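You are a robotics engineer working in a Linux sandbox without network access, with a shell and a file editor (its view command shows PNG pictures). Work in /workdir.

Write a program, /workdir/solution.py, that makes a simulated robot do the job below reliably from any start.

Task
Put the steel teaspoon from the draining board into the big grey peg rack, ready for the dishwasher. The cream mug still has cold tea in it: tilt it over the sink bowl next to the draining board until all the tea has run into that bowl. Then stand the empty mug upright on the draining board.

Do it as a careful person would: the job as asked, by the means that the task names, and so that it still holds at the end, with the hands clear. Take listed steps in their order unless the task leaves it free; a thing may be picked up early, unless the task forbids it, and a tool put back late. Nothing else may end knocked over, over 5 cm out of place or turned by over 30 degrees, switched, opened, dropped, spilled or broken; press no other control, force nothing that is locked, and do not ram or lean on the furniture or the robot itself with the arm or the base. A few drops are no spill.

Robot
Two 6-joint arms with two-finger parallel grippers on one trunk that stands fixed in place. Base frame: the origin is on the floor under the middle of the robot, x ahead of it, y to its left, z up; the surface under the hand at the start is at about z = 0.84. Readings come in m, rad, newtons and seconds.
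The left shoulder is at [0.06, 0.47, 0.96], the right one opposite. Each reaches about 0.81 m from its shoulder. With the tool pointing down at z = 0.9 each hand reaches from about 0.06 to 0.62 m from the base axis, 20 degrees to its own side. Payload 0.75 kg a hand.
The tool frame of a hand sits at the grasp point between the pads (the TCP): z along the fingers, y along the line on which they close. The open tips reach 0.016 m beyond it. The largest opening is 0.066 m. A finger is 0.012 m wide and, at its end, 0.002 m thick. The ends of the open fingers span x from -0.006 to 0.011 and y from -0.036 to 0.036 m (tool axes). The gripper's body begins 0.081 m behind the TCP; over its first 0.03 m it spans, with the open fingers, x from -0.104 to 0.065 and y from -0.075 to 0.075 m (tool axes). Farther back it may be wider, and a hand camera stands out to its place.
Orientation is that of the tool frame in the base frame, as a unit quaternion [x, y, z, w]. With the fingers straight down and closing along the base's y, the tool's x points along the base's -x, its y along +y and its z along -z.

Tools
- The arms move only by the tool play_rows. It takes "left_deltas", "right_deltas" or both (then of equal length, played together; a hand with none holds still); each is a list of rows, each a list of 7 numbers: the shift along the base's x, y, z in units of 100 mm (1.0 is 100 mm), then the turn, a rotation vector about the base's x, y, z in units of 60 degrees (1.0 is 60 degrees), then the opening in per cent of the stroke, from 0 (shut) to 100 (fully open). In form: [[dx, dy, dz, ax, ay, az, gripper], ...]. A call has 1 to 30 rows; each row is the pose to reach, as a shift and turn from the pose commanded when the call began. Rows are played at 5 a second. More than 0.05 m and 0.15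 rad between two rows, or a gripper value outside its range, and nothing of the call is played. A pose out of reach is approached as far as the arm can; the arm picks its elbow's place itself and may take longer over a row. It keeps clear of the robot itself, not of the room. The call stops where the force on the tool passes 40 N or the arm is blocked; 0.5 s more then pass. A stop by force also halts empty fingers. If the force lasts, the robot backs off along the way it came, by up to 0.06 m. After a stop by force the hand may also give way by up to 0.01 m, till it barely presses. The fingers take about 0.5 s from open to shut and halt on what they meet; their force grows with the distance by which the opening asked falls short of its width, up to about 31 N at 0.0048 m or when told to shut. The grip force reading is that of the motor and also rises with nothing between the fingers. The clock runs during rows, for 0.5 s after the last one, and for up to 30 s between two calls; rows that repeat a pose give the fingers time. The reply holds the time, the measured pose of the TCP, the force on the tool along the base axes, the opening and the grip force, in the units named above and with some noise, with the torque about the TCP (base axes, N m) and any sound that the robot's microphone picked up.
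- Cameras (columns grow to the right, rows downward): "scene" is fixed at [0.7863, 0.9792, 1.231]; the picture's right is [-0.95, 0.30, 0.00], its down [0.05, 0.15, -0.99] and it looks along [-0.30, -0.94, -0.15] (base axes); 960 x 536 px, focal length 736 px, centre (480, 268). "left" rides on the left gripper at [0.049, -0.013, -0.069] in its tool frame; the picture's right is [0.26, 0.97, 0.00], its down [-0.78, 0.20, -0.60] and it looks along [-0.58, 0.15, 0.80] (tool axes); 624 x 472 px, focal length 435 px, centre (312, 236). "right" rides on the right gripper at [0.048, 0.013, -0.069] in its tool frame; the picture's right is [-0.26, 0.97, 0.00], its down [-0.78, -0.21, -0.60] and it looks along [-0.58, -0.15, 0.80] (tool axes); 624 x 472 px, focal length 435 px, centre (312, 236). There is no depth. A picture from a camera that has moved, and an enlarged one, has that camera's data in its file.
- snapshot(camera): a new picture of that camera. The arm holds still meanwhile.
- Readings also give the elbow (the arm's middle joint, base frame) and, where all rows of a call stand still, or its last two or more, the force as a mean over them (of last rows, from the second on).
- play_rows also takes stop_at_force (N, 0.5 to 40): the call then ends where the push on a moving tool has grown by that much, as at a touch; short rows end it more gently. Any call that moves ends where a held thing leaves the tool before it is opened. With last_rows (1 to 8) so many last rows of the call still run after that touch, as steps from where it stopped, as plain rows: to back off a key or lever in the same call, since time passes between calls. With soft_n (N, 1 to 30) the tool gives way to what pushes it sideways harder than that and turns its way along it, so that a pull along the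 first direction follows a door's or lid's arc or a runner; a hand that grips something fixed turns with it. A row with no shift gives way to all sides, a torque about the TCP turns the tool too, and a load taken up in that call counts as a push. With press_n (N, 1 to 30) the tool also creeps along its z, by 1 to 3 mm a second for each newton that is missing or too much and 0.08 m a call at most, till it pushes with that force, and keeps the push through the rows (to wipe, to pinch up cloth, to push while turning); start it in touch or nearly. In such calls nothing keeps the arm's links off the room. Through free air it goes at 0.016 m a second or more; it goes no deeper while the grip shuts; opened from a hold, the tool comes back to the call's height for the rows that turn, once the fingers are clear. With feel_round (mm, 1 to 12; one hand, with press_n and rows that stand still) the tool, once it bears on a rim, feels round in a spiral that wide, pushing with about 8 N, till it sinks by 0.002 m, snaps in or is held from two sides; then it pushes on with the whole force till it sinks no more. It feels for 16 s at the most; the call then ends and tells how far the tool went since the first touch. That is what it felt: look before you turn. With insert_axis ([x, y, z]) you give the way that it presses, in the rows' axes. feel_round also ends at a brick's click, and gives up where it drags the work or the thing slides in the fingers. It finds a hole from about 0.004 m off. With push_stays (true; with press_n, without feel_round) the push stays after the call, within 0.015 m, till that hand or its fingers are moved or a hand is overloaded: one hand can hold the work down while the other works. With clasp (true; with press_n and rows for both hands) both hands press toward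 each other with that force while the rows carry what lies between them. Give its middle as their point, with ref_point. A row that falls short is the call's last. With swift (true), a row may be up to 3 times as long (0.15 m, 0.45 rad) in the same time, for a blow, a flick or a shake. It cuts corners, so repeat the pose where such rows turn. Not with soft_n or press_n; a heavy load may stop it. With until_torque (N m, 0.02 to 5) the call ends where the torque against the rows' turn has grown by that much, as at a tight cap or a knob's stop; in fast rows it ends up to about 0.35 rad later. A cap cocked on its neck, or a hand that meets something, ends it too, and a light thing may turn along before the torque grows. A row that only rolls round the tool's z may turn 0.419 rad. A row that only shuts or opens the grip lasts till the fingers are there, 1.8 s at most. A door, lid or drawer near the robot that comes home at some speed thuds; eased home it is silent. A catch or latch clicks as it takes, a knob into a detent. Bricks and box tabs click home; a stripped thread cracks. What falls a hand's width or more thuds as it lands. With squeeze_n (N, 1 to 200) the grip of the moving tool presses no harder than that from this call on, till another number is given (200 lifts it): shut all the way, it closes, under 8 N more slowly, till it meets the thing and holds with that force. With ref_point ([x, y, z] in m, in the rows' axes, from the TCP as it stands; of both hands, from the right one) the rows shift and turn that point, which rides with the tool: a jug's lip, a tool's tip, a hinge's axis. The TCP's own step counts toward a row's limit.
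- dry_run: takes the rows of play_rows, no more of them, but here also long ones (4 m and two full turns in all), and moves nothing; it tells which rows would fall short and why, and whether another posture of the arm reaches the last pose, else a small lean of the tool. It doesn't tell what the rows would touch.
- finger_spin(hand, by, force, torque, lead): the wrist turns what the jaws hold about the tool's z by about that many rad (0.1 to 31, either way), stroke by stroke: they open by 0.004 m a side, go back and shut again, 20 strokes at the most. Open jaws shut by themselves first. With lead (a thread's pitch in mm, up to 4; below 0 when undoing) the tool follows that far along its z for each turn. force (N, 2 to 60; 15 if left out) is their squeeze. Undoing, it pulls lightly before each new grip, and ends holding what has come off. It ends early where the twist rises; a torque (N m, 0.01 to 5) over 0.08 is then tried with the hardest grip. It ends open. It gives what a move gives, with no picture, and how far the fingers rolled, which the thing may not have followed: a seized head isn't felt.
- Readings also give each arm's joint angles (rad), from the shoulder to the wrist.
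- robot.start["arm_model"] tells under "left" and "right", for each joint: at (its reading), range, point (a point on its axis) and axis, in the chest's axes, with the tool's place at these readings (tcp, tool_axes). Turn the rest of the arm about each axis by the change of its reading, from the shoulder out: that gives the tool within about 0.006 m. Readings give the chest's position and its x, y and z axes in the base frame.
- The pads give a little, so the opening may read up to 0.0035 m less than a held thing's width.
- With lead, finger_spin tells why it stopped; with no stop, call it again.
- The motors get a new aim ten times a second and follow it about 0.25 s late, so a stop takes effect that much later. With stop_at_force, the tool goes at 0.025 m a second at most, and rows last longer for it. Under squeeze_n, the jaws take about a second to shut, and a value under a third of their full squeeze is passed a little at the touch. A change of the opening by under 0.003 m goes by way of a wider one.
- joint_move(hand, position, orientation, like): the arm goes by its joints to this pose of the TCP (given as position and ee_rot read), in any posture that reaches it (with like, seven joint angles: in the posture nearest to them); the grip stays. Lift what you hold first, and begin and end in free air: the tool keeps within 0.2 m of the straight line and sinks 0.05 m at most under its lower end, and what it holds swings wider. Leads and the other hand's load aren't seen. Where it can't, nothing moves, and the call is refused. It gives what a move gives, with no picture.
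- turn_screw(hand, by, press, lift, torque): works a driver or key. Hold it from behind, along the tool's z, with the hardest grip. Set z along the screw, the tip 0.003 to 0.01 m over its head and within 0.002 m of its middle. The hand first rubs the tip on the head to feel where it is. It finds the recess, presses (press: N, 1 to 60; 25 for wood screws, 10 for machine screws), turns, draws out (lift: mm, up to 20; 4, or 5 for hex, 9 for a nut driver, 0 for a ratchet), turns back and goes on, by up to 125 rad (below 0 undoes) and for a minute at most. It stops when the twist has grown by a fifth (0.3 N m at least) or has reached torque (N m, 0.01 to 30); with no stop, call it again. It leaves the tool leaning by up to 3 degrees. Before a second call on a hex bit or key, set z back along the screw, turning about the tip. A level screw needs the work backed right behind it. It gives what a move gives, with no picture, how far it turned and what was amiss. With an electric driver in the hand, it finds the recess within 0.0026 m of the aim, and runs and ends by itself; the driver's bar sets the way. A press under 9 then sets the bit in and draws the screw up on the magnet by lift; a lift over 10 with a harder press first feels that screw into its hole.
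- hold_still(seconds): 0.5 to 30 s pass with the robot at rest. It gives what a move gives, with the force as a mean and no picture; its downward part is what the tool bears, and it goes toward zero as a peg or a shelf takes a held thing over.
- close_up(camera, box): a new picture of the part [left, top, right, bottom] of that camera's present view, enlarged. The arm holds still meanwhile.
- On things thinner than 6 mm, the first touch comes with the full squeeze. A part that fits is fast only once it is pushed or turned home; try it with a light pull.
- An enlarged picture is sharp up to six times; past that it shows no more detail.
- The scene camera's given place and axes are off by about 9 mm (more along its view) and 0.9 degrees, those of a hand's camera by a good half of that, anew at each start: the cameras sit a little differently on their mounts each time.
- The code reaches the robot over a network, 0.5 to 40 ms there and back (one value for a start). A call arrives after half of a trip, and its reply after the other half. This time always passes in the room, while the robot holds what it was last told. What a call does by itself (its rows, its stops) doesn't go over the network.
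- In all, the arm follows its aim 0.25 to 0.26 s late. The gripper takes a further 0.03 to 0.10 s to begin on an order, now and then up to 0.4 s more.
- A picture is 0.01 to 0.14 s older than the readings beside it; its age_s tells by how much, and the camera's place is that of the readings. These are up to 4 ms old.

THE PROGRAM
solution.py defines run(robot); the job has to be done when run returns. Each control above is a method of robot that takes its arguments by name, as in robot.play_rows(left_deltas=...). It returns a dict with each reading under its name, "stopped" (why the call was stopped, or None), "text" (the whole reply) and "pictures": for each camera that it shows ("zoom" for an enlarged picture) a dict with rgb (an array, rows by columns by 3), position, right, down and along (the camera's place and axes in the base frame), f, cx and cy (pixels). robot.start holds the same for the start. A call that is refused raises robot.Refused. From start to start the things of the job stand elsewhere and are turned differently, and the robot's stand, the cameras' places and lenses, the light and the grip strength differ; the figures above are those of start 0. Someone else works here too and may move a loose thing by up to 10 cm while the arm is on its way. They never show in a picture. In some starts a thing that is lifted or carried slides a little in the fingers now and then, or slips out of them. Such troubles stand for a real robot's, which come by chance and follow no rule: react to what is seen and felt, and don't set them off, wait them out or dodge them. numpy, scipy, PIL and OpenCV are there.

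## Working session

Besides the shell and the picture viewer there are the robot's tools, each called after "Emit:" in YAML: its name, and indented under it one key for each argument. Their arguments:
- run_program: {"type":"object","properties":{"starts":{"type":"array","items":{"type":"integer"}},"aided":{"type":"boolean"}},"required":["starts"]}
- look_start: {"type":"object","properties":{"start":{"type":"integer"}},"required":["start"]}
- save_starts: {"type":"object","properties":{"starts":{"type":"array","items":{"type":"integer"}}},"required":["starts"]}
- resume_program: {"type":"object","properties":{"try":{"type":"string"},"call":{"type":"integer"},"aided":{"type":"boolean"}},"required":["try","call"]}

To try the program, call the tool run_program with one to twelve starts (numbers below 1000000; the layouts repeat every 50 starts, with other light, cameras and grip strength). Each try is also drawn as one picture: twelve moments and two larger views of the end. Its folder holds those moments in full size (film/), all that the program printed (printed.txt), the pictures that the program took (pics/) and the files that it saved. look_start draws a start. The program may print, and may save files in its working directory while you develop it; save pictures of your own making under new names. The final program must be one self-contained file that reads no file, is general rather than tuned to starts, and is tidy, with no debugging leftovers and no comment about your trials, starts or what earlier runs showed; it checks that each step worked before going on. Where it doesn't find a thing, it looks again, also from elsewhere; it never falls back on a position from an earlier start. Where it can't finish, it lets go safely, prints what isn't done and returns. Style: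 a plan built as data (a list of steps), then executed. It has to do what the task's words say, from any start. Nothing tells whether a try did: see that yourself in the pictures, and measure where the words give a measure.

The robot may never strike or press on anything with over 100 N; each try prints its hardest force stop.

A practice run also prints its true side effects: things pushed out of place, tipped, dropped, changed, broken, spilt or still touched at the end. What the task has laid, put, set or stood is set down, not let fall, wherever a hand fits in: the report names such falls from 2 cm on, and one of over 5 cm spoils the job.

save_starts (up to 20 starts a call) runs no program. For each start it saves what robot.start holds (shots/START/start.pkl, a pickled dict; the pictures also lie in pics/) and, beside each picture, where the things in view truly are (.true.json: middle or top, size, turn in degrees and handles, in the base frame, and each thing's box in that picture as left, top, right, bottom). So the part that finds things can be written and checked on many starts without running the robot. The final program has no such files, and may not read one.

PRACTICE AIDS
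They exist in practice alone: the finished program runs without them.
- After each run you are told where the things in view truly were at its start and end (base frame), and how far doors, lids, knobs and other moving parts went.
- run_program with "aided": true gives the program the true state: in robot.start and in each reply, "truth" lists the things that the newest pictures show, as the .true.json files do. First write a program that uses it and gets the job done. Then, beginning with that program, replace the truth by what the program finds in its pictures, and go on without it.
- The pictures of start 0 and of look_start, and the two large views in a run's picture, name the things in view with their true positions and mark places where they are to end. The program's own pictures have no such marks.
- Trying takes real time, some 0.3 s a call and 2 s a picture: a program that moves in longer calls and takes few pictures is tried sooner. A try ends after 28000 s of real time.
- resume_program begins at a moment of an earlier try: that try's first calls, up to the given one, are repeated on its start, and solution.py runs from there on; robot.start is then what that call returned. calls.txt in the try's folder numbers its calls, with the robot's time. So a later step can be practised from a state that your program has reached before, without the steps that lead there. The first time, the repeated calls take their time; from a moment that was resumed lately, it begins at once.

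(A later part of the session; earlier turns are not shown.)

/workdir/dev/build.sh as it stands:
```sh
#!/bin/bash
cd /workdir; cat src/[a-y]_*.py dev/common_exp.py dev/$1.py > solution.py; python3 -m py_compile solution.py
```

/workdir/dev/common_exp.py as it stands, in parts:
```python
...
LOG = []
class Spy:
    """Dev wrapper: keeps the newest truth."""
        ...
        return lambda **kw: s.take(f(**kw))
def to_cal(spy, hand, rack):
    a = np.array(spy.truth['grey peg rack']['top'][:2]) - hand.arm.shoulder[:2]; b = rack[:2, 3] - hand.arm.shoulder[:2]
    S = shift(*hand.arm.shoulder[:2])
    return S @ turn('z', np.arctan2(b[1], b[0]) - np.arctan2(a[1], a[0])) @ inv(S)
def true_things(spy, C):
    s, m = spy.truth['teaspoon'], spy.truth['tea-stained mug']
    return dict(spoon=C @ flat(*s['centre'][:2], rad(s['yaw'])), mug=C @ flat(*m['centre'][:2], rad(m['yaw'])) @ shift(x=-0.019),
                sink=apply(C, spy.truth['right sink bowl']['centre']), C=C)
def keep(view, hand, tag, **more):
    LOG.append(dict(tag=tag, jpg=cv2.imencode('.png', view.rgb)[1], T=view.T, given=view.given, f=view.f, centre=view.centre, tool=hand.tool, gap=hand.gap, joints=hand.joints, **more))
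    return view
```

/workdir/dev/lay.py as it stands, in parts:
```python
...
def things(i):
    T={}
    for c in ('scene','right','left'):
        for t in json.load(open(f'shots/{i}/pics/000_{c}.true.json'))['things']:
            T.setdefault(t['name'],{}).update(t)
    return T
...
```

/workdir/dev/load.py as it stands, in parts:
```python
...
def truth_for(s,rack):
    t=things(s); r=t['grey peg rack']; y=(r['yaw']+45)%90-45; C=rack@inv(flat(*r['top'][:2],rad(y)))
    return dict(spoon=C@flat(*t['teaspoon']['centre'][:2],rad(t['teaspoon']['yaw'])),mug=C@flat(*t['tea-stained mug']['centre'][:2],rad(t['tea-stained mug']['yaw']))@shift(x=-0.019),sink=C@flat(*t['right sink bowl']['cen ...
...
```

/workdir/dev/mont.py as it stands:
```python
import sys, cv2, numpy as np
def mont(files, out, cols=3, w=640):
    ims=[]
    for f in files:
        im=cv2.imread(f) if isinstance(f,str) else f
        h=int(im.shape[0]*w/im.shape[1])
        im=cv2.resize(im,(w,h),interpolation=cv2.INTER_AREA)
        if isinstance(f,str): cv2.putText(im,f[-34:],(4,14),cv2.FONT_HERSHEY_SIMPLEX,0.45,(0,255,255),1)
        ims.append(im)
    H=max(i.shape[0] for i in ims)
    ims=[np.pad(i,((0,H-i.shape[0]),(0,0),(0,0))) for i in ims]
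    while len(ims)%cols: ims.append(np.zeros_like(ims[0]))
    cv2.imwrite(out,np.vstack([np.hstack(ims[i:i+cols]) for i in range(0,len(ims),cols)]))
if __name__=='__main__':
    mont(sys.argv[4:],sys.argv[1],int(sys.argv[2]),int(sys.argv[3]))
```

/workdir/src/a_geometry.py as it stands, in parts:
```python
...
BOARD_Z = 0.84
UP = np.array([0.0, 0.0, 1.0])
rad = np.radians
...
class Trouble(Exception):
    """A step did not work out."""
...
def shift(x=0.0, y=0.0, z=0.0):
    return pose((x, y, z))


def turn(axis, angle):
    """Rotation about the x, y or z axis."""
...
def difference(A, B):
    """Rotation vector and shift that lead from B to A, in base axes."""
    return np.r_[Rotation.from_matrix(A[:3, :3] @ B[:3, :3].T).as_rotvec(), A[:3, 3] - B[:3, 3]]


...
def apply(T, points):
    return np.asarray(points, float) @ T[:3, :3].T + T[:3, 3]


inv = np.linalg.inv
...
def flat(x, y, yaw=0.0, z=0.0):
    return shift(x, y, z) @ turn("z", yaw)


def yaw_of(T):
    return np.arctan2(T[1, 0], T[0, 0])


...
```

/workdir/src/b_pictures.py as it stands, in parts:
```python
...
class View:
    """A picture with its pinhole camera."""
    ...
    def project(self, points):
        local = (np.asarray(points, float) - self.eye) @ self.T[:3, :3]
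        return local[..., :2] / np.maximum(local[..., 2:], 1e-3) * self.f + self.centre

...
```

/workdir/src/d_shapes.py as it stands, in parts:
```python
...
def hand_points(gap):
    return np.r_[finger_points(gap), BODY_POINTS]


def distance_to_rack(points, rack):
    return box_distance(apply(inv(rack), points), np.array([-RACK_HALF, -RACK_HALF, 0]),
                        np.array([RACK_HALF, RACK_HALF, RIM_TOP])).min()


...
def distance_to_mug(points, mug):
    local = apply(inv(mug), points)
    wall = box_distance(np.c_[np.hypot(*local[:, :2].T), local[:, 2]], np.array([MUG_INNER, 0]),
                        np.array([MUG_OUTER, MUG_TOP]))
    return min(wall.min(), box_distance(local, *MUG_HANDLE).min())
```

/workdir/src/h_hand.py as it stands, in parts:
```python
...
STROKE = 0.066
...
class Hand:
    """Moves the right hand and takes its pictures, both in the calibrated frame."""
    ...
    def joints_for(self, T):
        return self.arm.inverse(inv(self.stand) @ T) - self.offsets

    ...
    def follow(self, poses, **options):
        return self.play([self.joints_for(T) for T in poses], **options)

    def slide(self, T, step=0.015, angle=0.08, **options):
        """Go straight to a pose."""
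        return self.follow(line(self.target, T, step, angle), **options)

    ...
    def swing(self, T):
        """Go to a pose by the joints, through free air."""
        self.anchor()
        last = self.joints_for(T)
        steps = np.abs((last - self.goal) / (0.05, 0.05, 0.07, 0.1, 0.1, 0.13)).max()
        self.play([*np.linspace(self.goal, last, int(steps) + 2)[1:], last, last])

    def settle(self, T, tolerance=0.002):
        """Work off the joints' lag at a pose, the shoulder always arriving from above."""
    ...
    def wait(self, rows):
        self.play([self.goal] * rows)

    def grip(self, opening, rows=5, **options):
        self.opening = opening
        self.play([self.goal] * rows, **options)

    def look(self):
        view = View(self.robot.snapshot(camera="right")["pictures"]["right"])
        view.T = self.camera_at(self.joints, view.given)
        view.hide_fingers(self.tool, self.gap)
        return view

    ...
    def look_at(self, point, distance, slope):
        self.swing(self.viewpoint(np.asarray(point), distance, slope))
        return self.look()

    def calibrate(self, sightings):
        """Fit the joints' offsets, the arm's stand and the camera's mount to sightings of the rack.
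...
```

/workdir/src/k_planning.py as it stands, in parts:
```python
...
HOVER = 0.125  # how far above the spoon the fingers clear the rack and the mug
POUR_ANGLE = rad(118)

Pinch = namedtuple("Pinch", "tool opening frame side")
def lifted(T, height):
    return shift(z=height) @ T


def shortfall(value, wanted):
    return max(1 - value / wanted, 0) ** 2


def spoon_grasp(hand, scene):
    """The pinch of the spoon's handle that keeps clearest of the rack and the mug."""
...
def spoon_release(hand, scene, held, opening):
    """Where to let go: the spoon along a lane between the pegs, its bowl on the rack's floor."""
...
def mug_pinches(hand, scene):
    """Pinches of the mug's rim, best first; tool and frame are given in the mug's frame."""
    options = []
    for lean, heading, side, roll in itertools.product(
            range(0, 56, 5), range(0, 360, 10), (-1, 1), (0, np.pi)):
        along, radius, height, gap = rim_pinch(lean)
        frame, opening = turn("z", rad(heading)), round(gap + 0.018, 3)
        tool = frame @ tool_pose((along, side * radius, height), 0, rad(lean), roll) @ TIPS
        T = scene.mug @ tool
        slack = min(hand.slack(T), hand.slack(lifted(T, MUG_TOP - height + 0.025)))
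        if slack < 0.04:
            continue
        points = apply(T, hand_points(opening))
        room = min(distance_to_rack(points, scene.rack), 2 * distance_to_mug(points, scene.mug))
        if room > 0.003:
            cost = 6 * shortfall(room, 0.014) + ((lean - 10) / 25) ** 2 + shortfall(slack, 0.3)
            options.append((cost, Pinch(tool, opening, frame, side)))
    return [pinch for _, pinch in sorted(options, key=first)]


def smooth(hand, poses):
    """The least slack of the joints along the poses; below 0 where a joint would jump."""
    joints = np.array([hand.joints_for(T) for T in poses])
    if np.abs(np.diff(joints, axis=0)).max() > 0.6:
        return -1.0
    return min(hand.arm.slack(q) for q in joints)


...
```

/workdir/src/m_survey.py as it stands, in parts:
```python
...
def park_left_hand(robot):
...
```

```bash
cd /workdir; python3 - <<'EOF'
s=open('/workdir/src/k_planning.py').read()
a=s.index('def smooth(')
s=s[:a]+'''class Carrier:
    """Paths for the held mug. A state is (x, y, z, heading, tilt) of the lip opposite the fingers."""

    def __init__(self, hand, scene, pinch):
        self.hand, self.scene, self.pinch = hand, scene, pinch
        self.lip = pinch.frame @ shift(0, -pinch.side * MUG_OUTER, MUG_TOP)
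        self.grip = inv(self.lip) @ pinch.tool
        self.mug = apply(inv(pinch.tool), MUG_POINTS)
        self.points = np.r_[hand_points(pinch.opening)[::3], self.mug]

    def upright(self, mug, height=0.0):
        lip = mug @ self.lip
        return np.r_[lip[:3, 3] + height * UP, yaw_of(lip), 0]

    def tool(self, state):
        x, y, z, heading, tilt = state
        return flat(x, y, heading, z) @ turn("x", self.pinch.side * tilt) @ self.grip

    def path(self, a, b, step=(0.012, 0.012, 0.012, 0.08, 0.07)):
        """Tool poses from state to state; the mug stays near upright for as long as it can."""
        shares = np.linspace(0, 1, int(np.abs((b - a) / step).max()) + 2)
        states = a + np.outer(shares, b - a)
        if min(a[4], b[4]) == 0:
            states[:, 4] = states[:, 4] ** 2 / max(a[4], b[4], 1e-9)
        return [self.tool(state) for state in states]

    def slack(self, poses):
        """The least slack of the joints along a path; below 0 where a joint would jump."""
        joints = np.array([self.hand.joints_for(T) for T in poses])
        if np.abs(np.diff(joints, axis=0)).max() > 0.7:
            return -1.0
        return min(self.hand.arm.slack(q) for q in joints)

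    def room(self, poses):
        """The least distance of hand and mug from the rack and the counter along a path."""
        points = np.concatenate([apply(T, self.points) for T in poses])
        return min(distance_to_rack(points, self.scene.rack), points[:, 2].min() - BOARD_Z)

    def way(self, a, b):
        """A clear path between states, turning the way round that the wrist allows, or None."""
        nearest = a[3] + (b[3] - a[3] + np.pi) % (2 * np.pi) - np.pi
        for heading in (nearest, nearest - np.copysign(2 * np.pi, nearest - a[3])):
            poses = self.path(a, np.r_[b[:3], heading, b[4]])
            if self.slack(poses) > 0.01 and self.room(poses) > 0.003:
                return poses
        return None

    def plan_pour(self, start):
        """The way to the sink, and the states in which the tipping begins and ends; or None."""
        options, here = [], self.hand.joints_for(self.tool(start))
        for x, y, heading in itertools.product((0.08, 0.11, 0.14), (0.08, 0.11),
                                               rad(np.arange(0, 360, 15))):
            for z in BOARD_Z + np.array([0.08, 0.11, 0.14, 0.17, 0.2]):
                lip = apply(self.scene.sink, (x, y, 0))[:2]
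                begin = np.r_[lip, max(z, MUG_TOP + 0.04), heading, DRY_ANGLE]
                end = np.r_[lip, z, heading, POUR_ANGLE]
                if min(self.hand.slack(self.tool(state)) for state in (begin, end)) < 0.08:
                    break
                poses = self.path(begin, end, (1, 1, 1, 1, 0.3))
                slack = self.slack(poses)
                if slack > 0.08 and self.room(poses) > 0.025:
                    way = np.abs(self.hand.joints_for(poses[0]) - here).sum()
                    options.append((3 * shortfall(slack, 0.4) + 4 * shortfall(x, 0.13) + 0.1 * way
                                    + 8 * shortfall(y, 0.12) + 8 * (z - BOARD_Z), begin, end))
                    break
        for _, begin, end in sorted(options, key=first)[:12]:
            way = self.way(start, begin)
            if way:
                return way, begin, end
        return None

    def plan_stand(self, start):
        """The way to just above a free place for the mug on the draining board, or None."""
        options, here = [], self.hand.joints_for(self.tool(start))
        body = np.r_[hand_points(self.pinch.opening), self.mug]
        for x, inset, yaw in itertools.product(np.arange(0.08, 0.25, 0.04), (0.06, 0.052, 0.045),
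                                               rad(np.arange(0, 360, 15))):
            mug = self.scene.sink @ flat(x, BOARD_END - inset, yaw)
            T = mug @ self.pinch.tool
            slack = min(self.hand.slack(T), self.hand.slack(lifted(T, 0.06)))
            room = slack > 0.06 and distance_to_rack(apply(T, body), self.scene.rack)
            if room > 0.004:
                way = np.abs(self.hand.joints_for(T) - here).sum()
                options.append((8 * shortfall(room, 0.025) + shortfall(slack, 0.4) - 20 * inset
                                + 0.1 * way, self.upright(mug, CARRY_HEIGHT)))
        for _, goal in sorted(options, key=first)[:30]:
            way = self.way(start, goal)
            if way:
                return way
        return None


'''
s=s.replace('POUR_ANGLE = rad(118)\n','CARRY_HEIGHT = 0.025\nDRY_ANGLE, POUR_ANGLE = rad(35), rad(115)  # no tea runs yet; all of it runs out\n')
open('/workdir/src/k_planning.py','w').write(s)
EOF
cat > dev/t20.py <<'EOF'
exec(open('dev/load.py').read())
from types import SimpleNamespace as NS
for s in range(40):
    R=type('R',(),dict(start=pickle.load(open(f'/workdir/shots/{s}/start.pkl','rb')))); h=Hand(R)
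    r=things(s)['grey peg rack']; rack=flat(*r['top'][:2],rad((r['yaw']+45)%90-45)); t=truth_for(s,rack); sc=NS(rack=rack,spoon=t['spoon'],mug=t['mug'],sink=t['sink']@shift(-0.256,-0.26))
    t0=time.time(); PP=mug_pinches(h,sc); n=0
    for p in PP[:40]:
        n+=1; T=sc.mug@p.tool; c=Carrier(h,sc,p); pour=c.plan_pour(c.upright(sc.mug,CARRY_HEIGHT))
        st=pour and c.plan_stand(pour[1])
        if st: break
    else: print(s,'NONE',len(PP)); continue
    P=apply(T,hand_points(p.opening)); e=pour[2]; m=st[-1]@inv(p.tool)
    print(s,f"{len(PP)} #{n} lean {np.degrees(np.arccos(-T[2,2])):.0f} hd {np.degrees(yaw_of(sc.mug@p.frame)):.0f} side {p.side} room {distance_to_rack(P,rack):.3f} {distance_to_mug(P,sc.mug):.3f} lip {apply(inv(sc.sink),e[:3]).round(2)} {np.degrees(e[3]):.0f} sl {c.slack(c.path(*pour[1:])):.2f} q {h.joints_for(c.tool(e)).round(1)} stand {(inv(sc.sink)@m)[:2,3].round(3)} {distance_to_rack(apply(m,MUG_POINTS),rack):.3f} {time.time()-t0:.1f}s")
EOF
python3 dev/t20.py
```

```text
0 113 #8 lean 25 hd 75 side 1 room 0.014 0.006 lip [0.08 0.08 0.98] 45 sl 0.13 q [ 0.7  1.   0.9  2.1  1.4 -0.3] stand [ 0.2   -0.082] 0.024 0.4s
1 148 #3 lean 25 hd 61 side 1 room 0.049 0.006 lip [0.08 0.08 0.98] 45 sl 0.13 q [ 0.7  1.   0.9  2.1  1.4 -0.3] stand [ 0.2   -0.075] 0.024 0.3s
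2 104 #23 lean 20 hd 92 side 1 room 0.020 0.007 lip [0.08 0.08 0.98] 45 sl 0.33 q [ 0.7  0.9  1.1  2.1  1.5 -0.4] stand [ 0.24  -0.082] 0.024 0.8s
3 21 #15 lean 55 hd 14 side 1 room 0.018 0.002 lip [0.08 0.08 1.01] 45 sl 0.32 q [ 0.7  0.8  1.   2.3  0.8 -0.4] stand [ 0.16  -0.082] 0.024 0.5s
4 3 #1 lean 55 hd 52 side 1 room 0.009 0.002 lip [0.08 0.08 1.01] 45 sl 0.32 q [ 0.7  0.8  1.   2.3  0.8 -0.4] stand [ 0.16  -0.082] 0.024 0.2s
5 NONE 947
6 283 #5 lean 15 hd 69 side 1 room 0.036 0.008 lip [0.08 0.08 0.98] 45 sl 0.22 q [ 0.6  1.   0.9  2.   1.6 -0.2] stand [ 0.2   -0.082] 0.024 0.5s
7 89 #18 lean 40 hd 0 side -1 room 0.018 0.003 lip [0.08 0.08 0.92] 75 sl 0.24 q [ 1.2  1.   1.1 -2.4  1.1  0.6] stand [ 0.2   -0.075] 0.009 0.5s
8 NONE 382
9 NONE 293
10 107 #3 lean 25 hd 61 side 1 room 0.050 0.006 lip [0.08 0.08 0.98] 45 sl 0.15 q [ 0.7  1.   0.9  2.1  1.4 -0.3] stand [ 0.12  -0.082] 0.024 0.3s
11 183 #28 lean 25 hd 58 side 1 room 0.019 0.006 lip [0.08 0.08 0.98] 45 sl 0.14 q [ 0.7  1.   0.9  2.1  1.4 -0.3] stand [ 0.2   -0.082] 0.024 0.8s
12 688 #1 lean 10 hd -81 side -1 room 0.078 0.008 lip [0.08 0.11 0.92] 105 sl 0.36 q [ 1.3  0.8  1.6 -2.4  1.5  1. ] stand [ 0.16  -0.082] 0.024 0.6s
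13 597 #1 lean 10 hd 90 side -1 room 0.034 0.008 lip [0.08 0.11 0.92] 105 sl 0.36 q [ 1.3  0.8  1.6 -2.4  1.5  1. ] stand [ 0.16  -0.082] 0.024 0.6s
14 91 #18 lean 40 hd 18 side -1 room 0.010 0.003 lip [0.08 0.08 0.92] 75 sl 0.24 q [ 1.2  1.   1.1 -2.4  1.1  0.6] stand [ 0.08  -0.075] 0.031 0.5s
15 235 #29 lean 25 hd 62 side 1 room 0.035 0.006 lip [0.08 0.08 0.98] 30 sl 0.20 q [ 0.7  0.8  1.3  2.3  1.3 -0.6] stand [ 0.2  -0.09] 0.023 0.7s
16 31 #12 lean 50 hd 27 side 1 room 0.022 0.003 lip [0.08 0.08 1.01] 45 sl 0.08 q [ 0.7  0.9  0.9  2.2  0.9 -0.3] stand [ 0.2   -0.082] 0.024 0.4s
17 256 #23 lean 15 hd 20 side 1 room 0.042 0.008 lip [0.08 0.08 0.98] 45 sl 0.22 q [ 0.6  1.   0.9  2.   1.6 -0.2] stand [ 0.2   -0.082] 0.024 0.9s
18 93 #2 lean 25 hd 48 side 1 room 0.030 0.006 lip [0.08 0.11 0.95] 30 sl 0.40 q [ 0.7  0.8  1.4  2.3  1.4 -0.6] stand [ 0.2   -0.082] 0.024 0.4s
19 198 #11 lean 20 hd 36 side 1 room 0.041 0.007 lip [0.08 0.08 0.98] 45 sl 0.33 q [ 0.7  0.9  1.1  2.1  1.5 -0.4] stand [ 0.24  -0.082] 0.024 0.6s
20 363 #38 lean 15 hd 19 side 1 room 0.045 0.008 lip [0.08 0.08 0.98] 45 sl 0.22 q [ 0.6  1.   0.9  2.   1.6 -0.2] stand [ 0.2   -0.082] 0.024 1.2s
21 178 #3 lean 25 hd 60 side 1 room 0.043 0.006 lip [0.08 0.08 0.98] 45 sl 0.15 q [ 0.7  1.   0.9  2.1  1.4 -0.3] stand [ 0.2   -0.082] 0.024 0.4s
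22 56 #5 lean 40 hd 43 side -1 room 0.023 0.003 lip [0.08 0.08 0.92] 75 sl 0.24 q [ 1.2  1.   1.1 -2.4  1.1  0.6] stand [ 0.08  -0.075] 0.031 0.3s
23 NONE 296
24 NONE 168
25 NONE 293
26 NONE 444
27 190 #19 lean 25 hd 97 side 1 room 0.013 0.006 lip [0.08 0.08 0.98] 45 sl 0.13 q [ 0.7  1.   0.9  2.1  1.4 -0.3] stand [ 0.2   -0.082] 0.024 0.6s
28 NONE 473
29 53 #2 lean 40 hd 29 side -1 room 0.014 0.003 lip [0.08 0.08 0.92] 75 sl 0.24 q [ 1.2  1.   1.1 -2.4  1.1  0.6] stand [ 0.08  -0.075] 0.031 0.3s
30 NONE 98
31 175 #5 lean 20 hd 4 side -1 room 0.017 0.007 lip [0.08 0.08 0.92] 90 sl 0.42 q [ 1.2  0.8  1.6 -2.4  1.4  0.9] stand [ 0.16  -0.082] 0.024 0.5s
32 NONE 443
33 NONE 686
34 NONE 490
35 30 #14 lean 50 hd 52 side -1 room 0.005 0.003 lip [0.08 0.08 0.92] 60 sl 0.13 q [ 1.2  1.1  0.9 -2.2  1.   0.4] stand [ 0.08  -0.075] 0.009 0.5s
36 NONE 214
37 529 #13 lean 10 hd 49 side -1 room 0.035 0.008 lip [0.08 0.08 0.92] 75 sl 0.17 q [ 1.2  1.   1.2 -2.1  1.6  0.6] stand [ 0.08  -0.082] 0.024 0.8s
38 NONE 413
39 NONE 760
```

```bash
cd /workdir; python3 - <<'EOF'
s=open('/workdir/src/k_planning.py').read()
a=s.index('    def plan_pour('); b=s.index('    def plan_stand(')
s=s[:a]+'''    def through(self, states, *step):
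        return [T for a, b in zip(states, states[1:]) for T in self.path(a, b, *step)]

    def pours(self):
        """Ways to tip the mug over the sink, best first, each as its cost and three states."""
        options, sink = [], self.scene.sink
        for (x, y, inward), heading in itertools.product(
                [(0.12, 0.12, 0), (0.1, 0.1, 0), (0.1, 0.1, 0.03), (0.08, 0.08, 0.025)],
                rad(np.arange(0, 360, 15))):
            near, lip = apply(sink, [(x - inward, y - inward, 0), (x, y, 0)])[:, :2]
            for z in BOARD_Z + np.array([0.08, 0.11, 0.14, 0.17]):
                states = np.array([np.r_[near, max(z, MUG_TOP + 0.035), heading, POUR_ANGLES[0]],
                                   np.r_[lip, max(z, MUG_TOP + 0.01), heading, POUR_ANGLES[1]],
                                   np.r_[lip, z, heading, POUR_ANGLES[2]]])
                if any(self.hand.slack(self.tool(state)) < 0.06 for state in states):
                    break
                poses = self.through(states, (1, 1, 1, 1, 0.3))
                slack = self.slack(poses)
                if slack > 0.06 and self.room(poses) > 0.025:
                    options.append((2 * shortfall(slack, 0.4) + 8 * shortfall(y - inward, 0.13)
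                                    + 8 * (z - BOARD_Z), states))
                    break
        return sorted(options, key=first)

'''+s[b:]
s=s.replace("DRY_ANGLE, POUR_ANGLE = rad(35), rad(115)  # no tea runs yet; all of it runs out","POUR_ANGLES = rad([30, 50, 115])  # over the sink; well inside it; all the tea runs out")
s=s.replace("options.append((cost, Pinch(tool, opening, frame, side)))\n    return [pinch for _, pinch in sorted(options, key=first)]","options.append((cost, (lean, side, roll), Pinch(tool, opening, frame, side)))\n    return sorted(options, key=first)")
s=s.rstrip()+'''


def mug_grasp(hand, scene):
    """The best pinch with which the mug can also be emptied and set down."""
    pours, options = {}, []
    for cost, kind, pinch in mug_pinches(hand, scene):
        if kind not in pours:
            pours[kind] = Carrier(hand, scene, pinch).pours()
        options += [(cost + more, pinch, states) for more, states in pours[kind][:4]]
    for _, pinch, states in sorted(options, key=first)[:60]:
        carrier = Carrier(hand, scene, pinch)
        if (carrier.way(carrier.upright(scene.mug, CARRY_HEIGHT), states[0])
                and carrier.plan_stand(states[0])):
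            return pinch, states
    raise Trouble("no way to hold the mug for pouring")


'''
open('/workdir/src/k_planning.py','w').write(s)
EOF
cat > dev/t20.py <<'EOF'
exec(open('dev/load.py').read())
from types import SimpleNamespace as NS
for s in range(40):
    R=type('R',(),dict(start=pickle.load(open(f'/workdir/shots/{s}/start.pkl','rb')))); h=Hand(R)
    r=things(s)['grey peg rack']; rack=flat(*r['top'][:2],rad((r['yaw']+45)%90-45)); t=truth_for(s,rack); sc=NS(rack=rack,spoon=t['spoon'],mug=t['mug'],sink=t['sink']@shift(-0.256,-0.26))
    t0=time.time()
    try: p,S=mug_grasp(h,sc)
    except Trouble as e: print(s,e); continue
    T=sc.mug@p.tool; c=Carrier(h,sc,p); st=c.plan_stand(S[0])
    P=apply(T,hand_points(p.opening)); e=S[2]; m=st[-1]@inv(p.tool)
    print(s,f"lean {np.degrees(np.arccos(-T[2,2])):.0f} hd {np.degrees(yaw_of(sc.mug@p.frame)):.0f} side {p.side} room {distance_to_rack(P,rack):.3f} {distance_to_mug(P,sc.mug):.3f} lip {apply(inv(sc.sink),S[0,:3])[:2].round(2)}{apply(inv(sc.sink),e[:3]).round(2)} {np.degrees(e[3]):.0f} sl {c.slack(c.through(S)):.2f} q {h.joints_for(c.tool(e)).round(1)} stand {(inv(sc.sink)@m)[:2,3].round(3)} {distance_to_rack(apply(m,MUG_POINTS),rack):.3f} {time.time()-t0:.1f}s")
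EOF
python3 dev/t20.py
```

```text
0 lean 25 hd 75 side 1 room 0.014 0.006 lip [0.07 0.07][0.1  0.1  0.95] 30 sl 0.26 q [ 0.7  1.   1.1  2.3  1.2 -0.5] stand [ 0.2   -0.082] 0.024 1.0s
1 lean 25 hd 1 side -1 room 0.026 0.006 lip [0.07 0.07][0.1  0.1  0.92] 90 sl 0.29 q [ 1.2  0.9  1.3 -2.5  1.2  0.8] stand [ 0.08  -0.075] 0.031 0.9s
2 lean 25 hd 52 side 1 room 0.018 0.006 lip [0.1 0.1][0.1  0.1  0.95] 45 sl 0.14 q [ 0.7  1.   1.   2.1  1.4 -0.4] stand [ 0.24  -0.082] 0.024 1.3s
3 lean 50 hd 24 side 1 room 0.022 0.003 lip [0.05 0.05][0.08 0.08 1.01] 45 sl 0.25 q [ 0.7  0.9  0.9  2.2  0.9 -0.3] stand [ 0.2   -0.082] 0.024 0.4s
4 lean 55 hd 52 side 1 room 0.009 0.002 lip [0.07 0.07][0.1  0.1  0.98] 45 sl 0.12 q [ 0.7  1.   0.8  2.2  0.8 -0.3] stand [ 0.12  -0.082] 0.024 0.3s
5 lean 25 hd 68 side -1 room 0.016 0.006 lip [0.1 0.1][0.1  0.1  0.92] 75 sl 0.14 q [ 1.3  1.   1.1 -2.2  1.4  0.5] stand [ 0.12 -0.09] 0.033 1.7s
6 lean 25 hd -31 side -1 room 0.013 0.006 lip [0.1 0.1][0.1  0.1  0.92] 75 sl 0.31 q [ 1.2  0.9  1.3 -2.3  1.4  0.6] stand [ 0.08  -0.082] 0.024 1.6s
7 lean 40 hd 0 side -1 room 0.018 0.003 lip [0.07 0.07][0.1  0.1  0.92] 75 sl 0.15 q [ 1.2  1.1  0.9 -2.3  1.   0.5] stand [ 0.2   -0.075] 0.009 0.7s
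8 lean 25 hd 68 side -1 room 0.013 0.006 lip [0.1 0.1][0.1  0.1  0.92] 75 sl 0.14 q [ 1.3  1.   1.1 -2.2  1.4  0.5] stand [ 0.08  -0.082] 0.024 1.6s
9 lean 25 hd 10 side -1 room 0.035 0.006 lip [0.07 0.07][0.1  0.1  0.92] 90 sl 0.29 q [ 1.2  0.9  1.3 -2.5  1.2  0.8] stand [ 0.08  -0.082] 0.024 1.1s
10 lean 35 hd 31 side -1 room 0.016 0.004 lip [0.1 0.1][0.1  0.1  0.92] 75 sl 0.20 q [ 1.2  1.   1.2 -2.3  1.2  0.6] stand [ 0.12  -0.075] 0.031 0.8s
11 lean 25 hd 78 side -1 room 0.013 0.006 lip [0.07 0.07][0.1  0.1  0.92] 90 sl 0.29 q [ 1.2  0.9  1.3 -2.5  1.2  0.8] stand [ 0.08  -0.082] 0.024 1.2s
12 lean 15 hd -81 side -1 room 0.079 0.008 lip [0.1 0.1][0.1  0.1  0.92] 90 sl 0.33 q [ 1.3  0.8  1.5 -2.3  1.5  0.8] stand [ 0.2   -0.082] 0.024 2.4s
13 lean 15 hd 90 side -1 room 0.027 0.008 lip [0.1 0.1][0.1  0.1  0.92] 90 sl 0.34 q [ 1.3  0.8  1.5 -2.3  1.5  0.8] stand [ 0.2   -0.082] 0.024 2.5s
14 lean 35 hd 28 side -1 room 0.009 0.004 lip [0.05 0.05][0.08 0.08 0.92] 75 sl 0.19 q [ 1.2  1.   1.  -2.3  1.2  0.5] stand [ 0.08  -0.082] 0.024 0.6s
15 lean 25 hd -8 side -1 room 0.016 0.006 lip [0.07 0.07][0.1  0.1  0.92] 90 sl 0.29 q [ 1.2  0.9  1.3 -2.5  1.2  0.8] stand [ 0.08 -0.09] 0.030 1.0s
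16 lean 50 hd 27 side 1 room 0.022 0.003 lip [0.05 0.05][0.08 0.08 1.01] 45 sl 0.25 q [ 0.7  0.9  0.9  2.2  0.9 -0.3] stand [ 0.2   -0.082] 0.024 0.4s
17 lean 25 hd 70 side 1 room 0.013 0.006 lip [0.1 0.1][0.1  0.1  0.95] 30 sl 0.34 q [ 0.6  0.9  1.3  2.2  1.4 -0.6] stand [ 0.24  -0.082] 0.024 1.9s
18 lean 25 hd 48 side 1 room 0.030 0.006 lip [0.1 0.1][0.1  0.1  0.95] 30 sl 0.34 q [ 0.6  0.9  1.3  2.2  1.4 -0.6] stand [ 0.24  -0.082] 0.024 1.1s
19 lean 25 hd 26 side 1 room 0.037 0.006 lip [0.1 0.1][0.1  0.1  0.95] 45 sl 0.14 q [ 0.7  1.   1.   2.1  1.4 -0.4] stand [ 0.24  -0.082] 0.024 1.4s
20 lean 25 hd -61 side -1 room 0.016 0.006 lip [0.1 0.1][0.1  0.1  0.92] 75 sl 0.31 q [ 1.2  0.9  1.3 -2.3  1.4  0.6] stand [ 0.12  -0.082] 0.024 1.9s
21 lean 25 hd 10 side -1 room 0.015 0.006 lip [0.07 0.07][0.1  0.1  0.92] 90 sl 0.29 q [ 1.2  0.9  1.3 -2.5  1.2  0.8] stand [ 0.08  -0.082] 0.024 1.0s
22 lean 40 hd 43 side -1 room 0.023 0.003 lip [0.07 0.07][0.1  0.1  0.92] 75 sl 0.15 q [ 1.2  1.1  0.9 -2.3  1.   0.5] stand [ 0.08  -0.075] 0.031 0.5s
23 lean 30 hd -52 side -1 room 0.011 0.005 lip [0.07 0.07][0.1  0.1  0.92] 90 sl 0.24 q [ 1.3  1.   1.1 -2.4  1.1  0.7] stand [ 0.08  -0.075] 0.031 1.1s
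24 lean 30 hd -2 side -1 room 0.014 0.005 lip [0.05 0.05][0.08 0.08 0.92] 90 sl 0.18 q [ 1.2  1.   1.2 -2.5  1.1  0.8] stand [ 0.08  -0.075] 0.016 0.7s
25 lean 30 hd -33 side -1 room 0.031 0.005 lip [0.07 0.07][0.1  0.1  0.92] 90 sl 0.24 q [ 1.3  1.   1.1 -2.4  1.1  0.7] stand [ 0.08  -0.075] 0.031 1.0s
26 lean 25 hd -1 side -1 room 0.034 0.006 lip [0.07 0.07][0.1  0.1  0.92] 90 sl 0.29 q [ 1.2  0.9  1.3 -2.5  1.2  0.8] stand [ 0.08  -0.082] 0.042 1.1s
27 lean 25 hd 97 side 1 room 0.013 0.006 lip [0.07 0.07][0.1  0.1  0.95] 30 sl 0.26 q [ 0.7  1.   1.1  2.3  1.2 -0.5] stand [ 0.2   -0.082] 0.024 1.1s
28 lean 25 hd -27 side -1 room 0.029 0.006 lip [0.1 0.1][0.1  0.1  0.92] 75 sl 0.31 q [ 1.2  0.9  1.3 -2.3  1.4  0.6] stand [ 0.08  -0.082] 0.024 1.9s
29 lean 50 hd 79 side 1 room 0.006 0.003 lip [0.1 0.1][0.1  0.1  0.98] 45 sl 0.21 q [ 0.8  0.9  1.   2.3  0.9 -0.4] stand [ 0.2   -0.082] 0.024 0.6s
30 lean 40 hd -13 side -1 room 0.008 0.003 lip [0.07 0.07][0.1  0.1  0.92] 75 sl 0.15 q [ 1.2  1.1  0.9 -2.3  1.   0.5] stand [ 0.12  -0.075] 0.020 0.7s
31 lean 25 hd 4 side -1 room 0.016 0.006 lip [0.1 0.1][0.1  0.1  0.92] 75 sl 0.31 q [ 1.2  0.9  1.3 -2.3  1.4  0.6] stand [ 0.16  -0.082] 0.024 1.6s
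32 lean 25 hd -18 side -1 room 0.040 0.006 lip [0.1 0.1][0.1  0.1  0.92] 75 sl 0.14 q [ 1.3  1.   1.1 -2.2  1.4  0.5] stand [ 0.08  -0.082] 0.024 2.4s
33 lean 25 hd -65 side -1 room 0.041 0.006 lip [0.1 0.1][0.1  0.1  0.92] 75 sl 0.14 q [ 1.3  1.   1.1 -2.2  1.4  0.5] stand [ 0.12 -0.09] 0.025 2.6s
34 lean 25 hd -52 side -1 room 0.023 0.006 lip [0.07 0.07][0.1  0.1  0.92] 90 sl 0.29 q [ 1.2  0.9  1.3 -2.5  1.2  0.8] stand [ 0.08  -0.082] 0.024 1.7s
35 lean 50 hd 62 side 1 room 0.025 0.003 lip [0.05 0.05][0.08 0.08 1.01] 45 sl 0.25 q [ 0.7  0.9  0.9  2.2  0.9 -0.3] stand [ 0.08  -0.075] 0.009 0.5s
36 lean 25 hd 78 side -1 room 0.013 0.006 lip [0.07 0.07][0.1  0.1  0.92] 90 sl 0.29 q [ 1.2  0.9  1.3 -2.5  1.2  0.8] stand [ 0.12  -0.075] 0.024 1.8s
37 lean 25 hd -51 side -1 room 0.047 0.006 lip [0.1 0.1][0.1  0.1  0.92] 75 sl 0.31 q [ 1.2  0.9  1.3 -2.3  1.4  0.6] stand [ 0.08  -0.082] 0.024 3.2s
38 lean 25 hd 32 side -1 room 0.024 0.006 lip [0.07 0.07][0.1  0.1  0.92] 90 sl 0.29 q [ 1.2  0.9  1.3 -2.5  1.2  0.8] stand [ 0.08  -0.082] 0.024 1.8s
39 lean 25 hd -56 side -1 room 0.037 0.006 lip [0.1 0.1][0.1  0.1  0.92] 75 sl 0.14 q [ 1.3  1.   1.1 -2.2  1.4  0.5] stand [ 0.08  -0.082] 0.024 2.6s
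```

```bash
cd /workdir; python3 - <<'EOF'
s=open('/workdir/dev/common_exp.py').read()
a=s.index('def to_cal'); b=s.index('def true_things')
s=s[:a]+'''def to_cal(spy, hand, rack):
    r = spy.truth['grey peg rack']
    return rack @ inv(flat(*r['top'][:2], rad((r['yaw'] + 45) % 90 - 45)))
'''+s[b:]
s=s.replace("sink=apply(C, spy.truth['right sink bowl']['centre'])","sink=C @ flat(*spy.truth['right sink bowl']['centre'][:2]) @ shift(-0.256, -0.26)")
s+='''
from types import SimpleNamespace as NS
def tell(spy, hand, C, tag, name, box=None):
    """scene + hand picture, and the thing's true pose in the tool's frame"""
    v = hand.look(); spy.truth.get(name, {}).pop('fresh', None)
    r = spy.snapshot(camera='scene'); tr = r['truth']; tr = tr['things'] if isinstance(tr, dict) else tr
    t = spy.truth[name]; c = apply(C, t['centre'])
    keep(v, hand, tag, truth=dict(t), C=C)
    p = r['pictures']['scene']; uv = View(p).project(hand.tool[:3, 3]); u, w = int(np.clip(uv[0], 120, 840)), int(np.clip(uv[1], 90, 446))
    spy.close_up(camera='scene', box=[u - 120, w - 90, u + 120, w + 90])
    print(tag, 't', hand.reply['time'], 'gap', hand.gap, 'in tool', (apply(inv(hand.tool), c) * 1000).round(0), 'at', c.round(3), 'yaw', t.get('yaw'), 'tilt', t.get('tilt'), t.get('foot_top_z'), 'miss', (difference(hand.tool, hand.target) * [57, 57, 57, 1e3, 1e3, 1e3]).round(1), 'F', hand.reply['right_contact_force'], [k for k in t if k not in ('name','centre','size','yaw','tilt','foot_top_z','handles','box')])
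'''
open('/workdir/dev/common_exp.py','w').write(s)
EOF
cat > dev/e2.py <<'EOF'
def run(robot):
    spy = Spy(robot); hand = Hand(spy)
    try:
        park_left_hand(spy)
        rack = calibrate(hand)
        C = to_cal(spy, hand, rack); sc = NS(rack=rack, **true_things(spy, C))
        S, M = 'teaspoon', 'tea-stained mug'
        T = spoon_grasp(hand, sc)
        hand.swing(lifted(T, HOVER + 0.02)); hand.settle(lifted(T, HOVER)); tell(spy, hand, C, 'hover', S)
        hand.grip(SPOON_OPENING, 2)
        hand.slide(lifted(T, 0.015), stop_at_force=None) if False else hand.slide(lifted(T, 0.015))
        hand.settle(lifted(T, 0.015)); tell(spy, hand, C, 'low', S)
        free = hand.slide(lifted(T, -0.008), 0.002, stop_at_force=3)
        print('touch', not free, 'height over plan', round(1000 * (hand.tool[2, 3] - T[2, 3]), 1))
        hand.grip(0, 6); tell(spy, hand, C, 'shut', S)
        held = inv(hand.tool) @ sc.spoon
        hand.slide(lifted(hand.target, 0.03), 0.008); tell(spy, hand, C, 'up3', S)
        hand.slide(lifted(T, HOVER + 0.02)); tell(spy, hand, C, 'up', S)
        R = spoon_release(hand, sc, held, 0.016)
        hand.swing(lifted(R, 0.11)); hand.settle(lifted(R, 0.075)); tell(spy, hand, C, 'over rack', S)
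        hand.slide(lifted(R, 0.02), 0.008); hand.settle(lifted(R, 0.02))
        free = hand.slide(R, 0.003, stop_at_force=4); print('free', free); tell(spy, hand, C, 'in rack', S)
        hand.grip(0.016, 4); tell(spy, hand, C, 'let go', S)
        hand.slide(lifted(R, 0.14), 0.008); hand.grip(STROKE, 2)
        v = hand.look_at(apply(R @ held, (0, 0, 0.846)), 0.25, (0, 0)); keep(v, hand, 'racked', spoon=R @ held, rack=rack, truth=dict(spy.truth[S]), C=C)
        sc = NS(rack=rack, **true_things(spy, C))
        pinch, states = mug_grasp(hand, sc); T = sc.mug @ pinch.tool; car = Carrier(hand, sc, pinch)
        up = MUG_TOP + 0.025 - (T @ inv(TIPS))[2, 3]
        print('lean', np.degrees(np.arccos(-T[2, 2])).round(), 'side', pinch.side, 'expect', (apply(inv(pinch.tool), (0.019, 0, 0.887)) * 1000).round(0))
        hand.swing(lifted(T, up)); hand.settle(lifted(T, up)); tell(spy, hand, C, 'hover', M)
        hand.grip(pinch.opening, 2)
        hand.slide(lifted(T, up - 0.015)); hand.settle(lifted(T, up - 0.015))
        free = hand.slide(T, 0.005, stop_at_force=5); hand.settle(T); tell(spy, hand, C, f'down {free}', M)
        hand.grip(0, 7); tell(spy, hand, C, 'shut', M)
        start = car.upright(sc.mug, CARRY_HEIGHT)
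        hand.slide(car.tool(start), 0.005); tell(spy, hand, C, 'lifted', M)
        hand.follow(car.way(start, states[0])); tell(spy, hand, C, '30', M)
        hand.follow(car.path(*states[:2])); tell(spy, hand, C, '50', M)
        poses = car.path(*states[1:], (1, 1, 1, 1, rad(2)))
        hand.follow(poses[:14]); tell(spy, hand, C, '76', M)
        hand.follow(poses[14:]); hand.wait(10); tell(spy, hand, C, '115', M); print(hand.reply['text'][-200:])
        hand.follow(car.through(states[::-1])); way = car.plan_stand(states[0])
        hand.follow(way); hand.settle(way[-1]); tell(spy, hand, C, 'over board', M)
        free = hand.slide(lifted(way[-1], -CARRY_HEIGHT - 0.015), 0.002, stop_at_force=4); tell(spy, hand, C, f'set {free}', M)
        hand.grip(pinch.opening, 5); tell(spy, hand, C, 'open', M)
        hand.slide(lifted(hand.target, up + 0.01), 0.008); hand.grip(STROKE, 2); tell(spy, hand, C, 'end', M)
        v = hand.look_at(apply(C, spy.truth[M]['centre']), 0.25, (0, 0)); keep(v, hand, 'empty', C=C, truth=dict(spy.truth[M]), rack=rack)
    except Trouble as e:
        print('TROUBLE', e)
    pickle.dump(dict(log=LOG), open('log.pkl', 'wb'))
EOF
dev/build.sh e2
```

```text
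(no output)
```

Emit:
run_program:
  starts: [0]
  aided: true

```text
start 0: the program ran to its end; ended at 119 s after 98 calls; force stops 1, the hardest at 40 N; side effects: stained mug is still touched; picture: runs/010_start0/film.png
truly, at the start (base frame, m): teaspoon middle [0.387, -0.077, 0.846], turned 5.0 degrees; grey peg rack top [0.624, -0.416, 0.852], turned -90.0 degrees; tea-stained mug middle [0.569, -0.076, 0.887], turned 75.0 degrees; right sink bowl middle [0.604, 0.239, 0.69], turned -90.0 degrees; draining board top [0.59, -0.35, 0.84], turned -90.0 degrees; grey peg rack middle [0.624, -0.416, 0.891], turned -90.0 degrees
truly, at the end (base frame, m): teaspoon middle [0.387, -0.077, 0.846], turned 5.0 degrees; tea-stained mug middle [0.413, 0.113, 0.93], turned 51.0 degrees; right sink bowl middle [0.604, 0.239, 0.69], turned -90.0 degrees
calib [0.2 0.2 0.5 0.4 0.5 0.3 0.4] [ 0.   0.5 -0.2 -0.9 -2.6 -7.7] [-3.2  0.6  8. ]
hover t 41.7 gap 0.066 in tool [ -6.   1. 142.] at [ 0.398 -0.077  0.846] yaw 5.0 tilt 1 [0.838, 0.854] miss [-0.1  0.   0.1 -1.4 -0.7 -0.8] F [-2.6, -4.1, 1.8] []
low t 48.0 gap 0.0241 in tool [-32.   0.  38.] at [ 0.398 -0.077  0.846] yaw 5.0 tilt 1 [0.838, 0.854] miss [ 0.2 -0.2  0.2  0.2 -0.4  1. ] F [-2.3, -3.5, 2.4] []
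touch True height over plan 11.9
shut t 51.4 gap 0.0 in tool [-35.   2.  35.] at [ 0.398 -0.077  0.846] yaw 5.0 tilt 1 [0.838, 0.854] miss [-0.6  0.4  0.  -0.9 -0.9  1.7] F [-6.9, -9.2, -2.0] []
up3 t 52.8 gap 0.0 in tool [-25.   3.  68.] at [ 0.398 -0.077  0.846] yaw 5.0 tilt 1 [0.838, 0.854] miss [-0.1 -0.1 -0.4 -0.3 -1.9  5.8] F [1.5, 0.5, -7.9] []
up t 54.8 gap 0.0 in tool [  2.   3. 169.] at [ 0.398 -0.077  0.846] yaw 5.0 tilt 1 [0.838, 0.854] miss [-0.2 -0.2 -0.5 -0.5 -1.9  6.6] F [1.2, 0.7, -7.5] []
over rack t 62.2 gap 0.0 in tool [116. 214. 129.] at [ 0.398 -0.077  0.846] yaw 5.0 tilt 1 [0.838, 0.854] miss [-0.   0.4  0.1  0.1  0.2 -1.4] F [-16.9, -7.5, -5.6] []
free True
in rack t 67.6 gap 0.0 in tool [117. 214.  55.] at [ 0.398 -0.077  0.846] yaw 5.0 tilt 1 [0.838, 0.854] miss [-0.1 -0.  -0.2  0.9  0.5  1. ] F [1.4, 1.3, 6.4] []
let go t 69.2 gap 0.016 in tool [116. 213.  54.] at [ 0.398 -0.077  0.846] yaw 5.0 tilt 1 [0.838, 0.854] miss [ 0.   0.3 -0.2  0.3  0.9 -0.9] F [-5.0, -2.0, 3.0] []
lean 25.0 side 1 expect [  7. -30.  34.]
hover t 92.7 gap 0.066 in tool [ 30. -29.  84.] at [ 0.58  -0.077  0.887] yaw 75.0 tilt 0 [0.84, 0.935] miss [-0.  -0.2 -0.1  0.8 -1.2 -0.2] F [-11.2, -8.0, 0.4] []
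down False t 110.7 gap 0.0289 in tool [  6. -31.  34.] at [ 0.58  -0.077  0.887] yaw 75.0 tilt 0 [0.84, 0.935] miss [-0.1  0.3 -0.2 -0.8 -0.5 -1. ] F [1.6, 1.8, 3.9] []
shut t 112.8 gap 0.0048 in tool [ -4. -29.  35.] at [ 0.583 -0.068  0.89 ] yaw 90.0 tilt 4 [0.839, 0.941] miss [-0.   0.2 -0.2 -0.3 -0.5 -1. ] F [1.4, 1.8, 5.3] []
lifted t 114.6 gap 0.0048 in tool [ -2. -29.  35.] at [ 0.582 -0.068  0.912] yaw 89.0 tilt 3 [0.862, 0.963] miss [-0.1  0.8 -0.3 -0.4  0.6 -2.7] F [-11.4, -7.5, -10.4] []
TROUBLE stopped in row 17 (right hand): the force on the tool passed its limit at 40 N (the readings are from after the stop); the commanded pose is now the measured one
```

View /workdir/runs/010_start0/film.png

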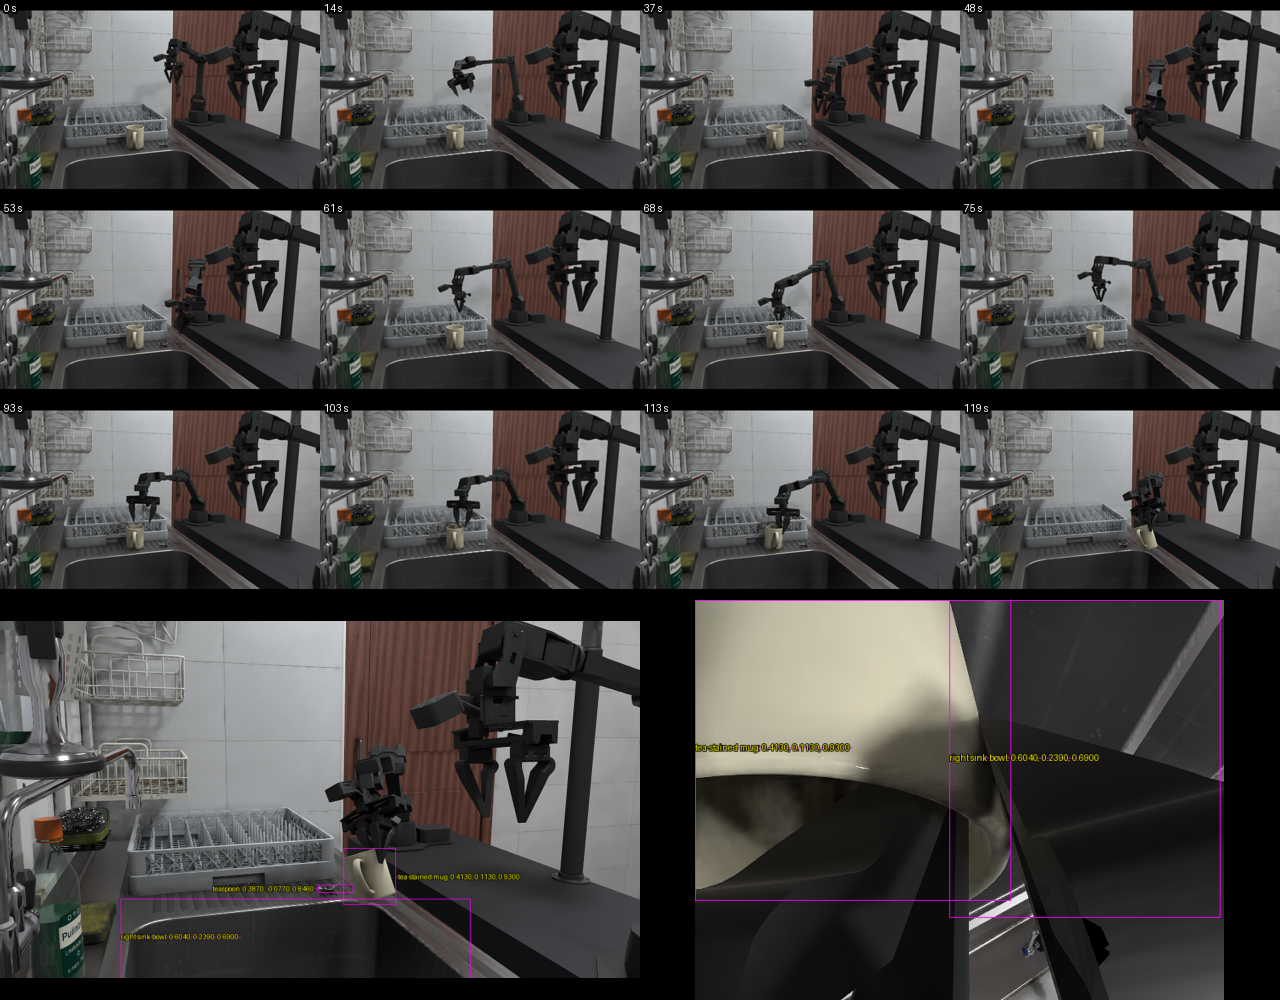

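```bash
cd /workdir; tail -22 runs/010_start0/calls.txt; python3 dev/mont.py dev/m1.png 4 470 $(ls runs/010_start0/pics/*right.png | tail -4) $(ls runs/010_start0/pics/*zoom.png | tail -4) $(ls runs/010_start0/pics/*zoom.png | sed -n '2p;3p;6p;7p')
```

```text
77 97.8 s play_rows
78 99.3 s play_rows
79 100.8 s play_rows
80 102.4 s play_rows
81 103.1 s play_rows
82 104.6 s play_rows
83 106.1 s play_rows
84 107.6 s play_rows
85 109.2 s play_rows
86 110.7 s play_rows
87 110.7 s snapshot
88 110.7 s snapshot
89 110.7 s close_up
90 112.8 s play_rows
91 112.8 s snapshot
92 112.8 s snapshot
93 112.9 s close_up
94 114.6 s play_rows
95 114.6 s snapshot
96 114.6 s snapshot
97 114.6 s close_up
98 118.9 s play_rows
```

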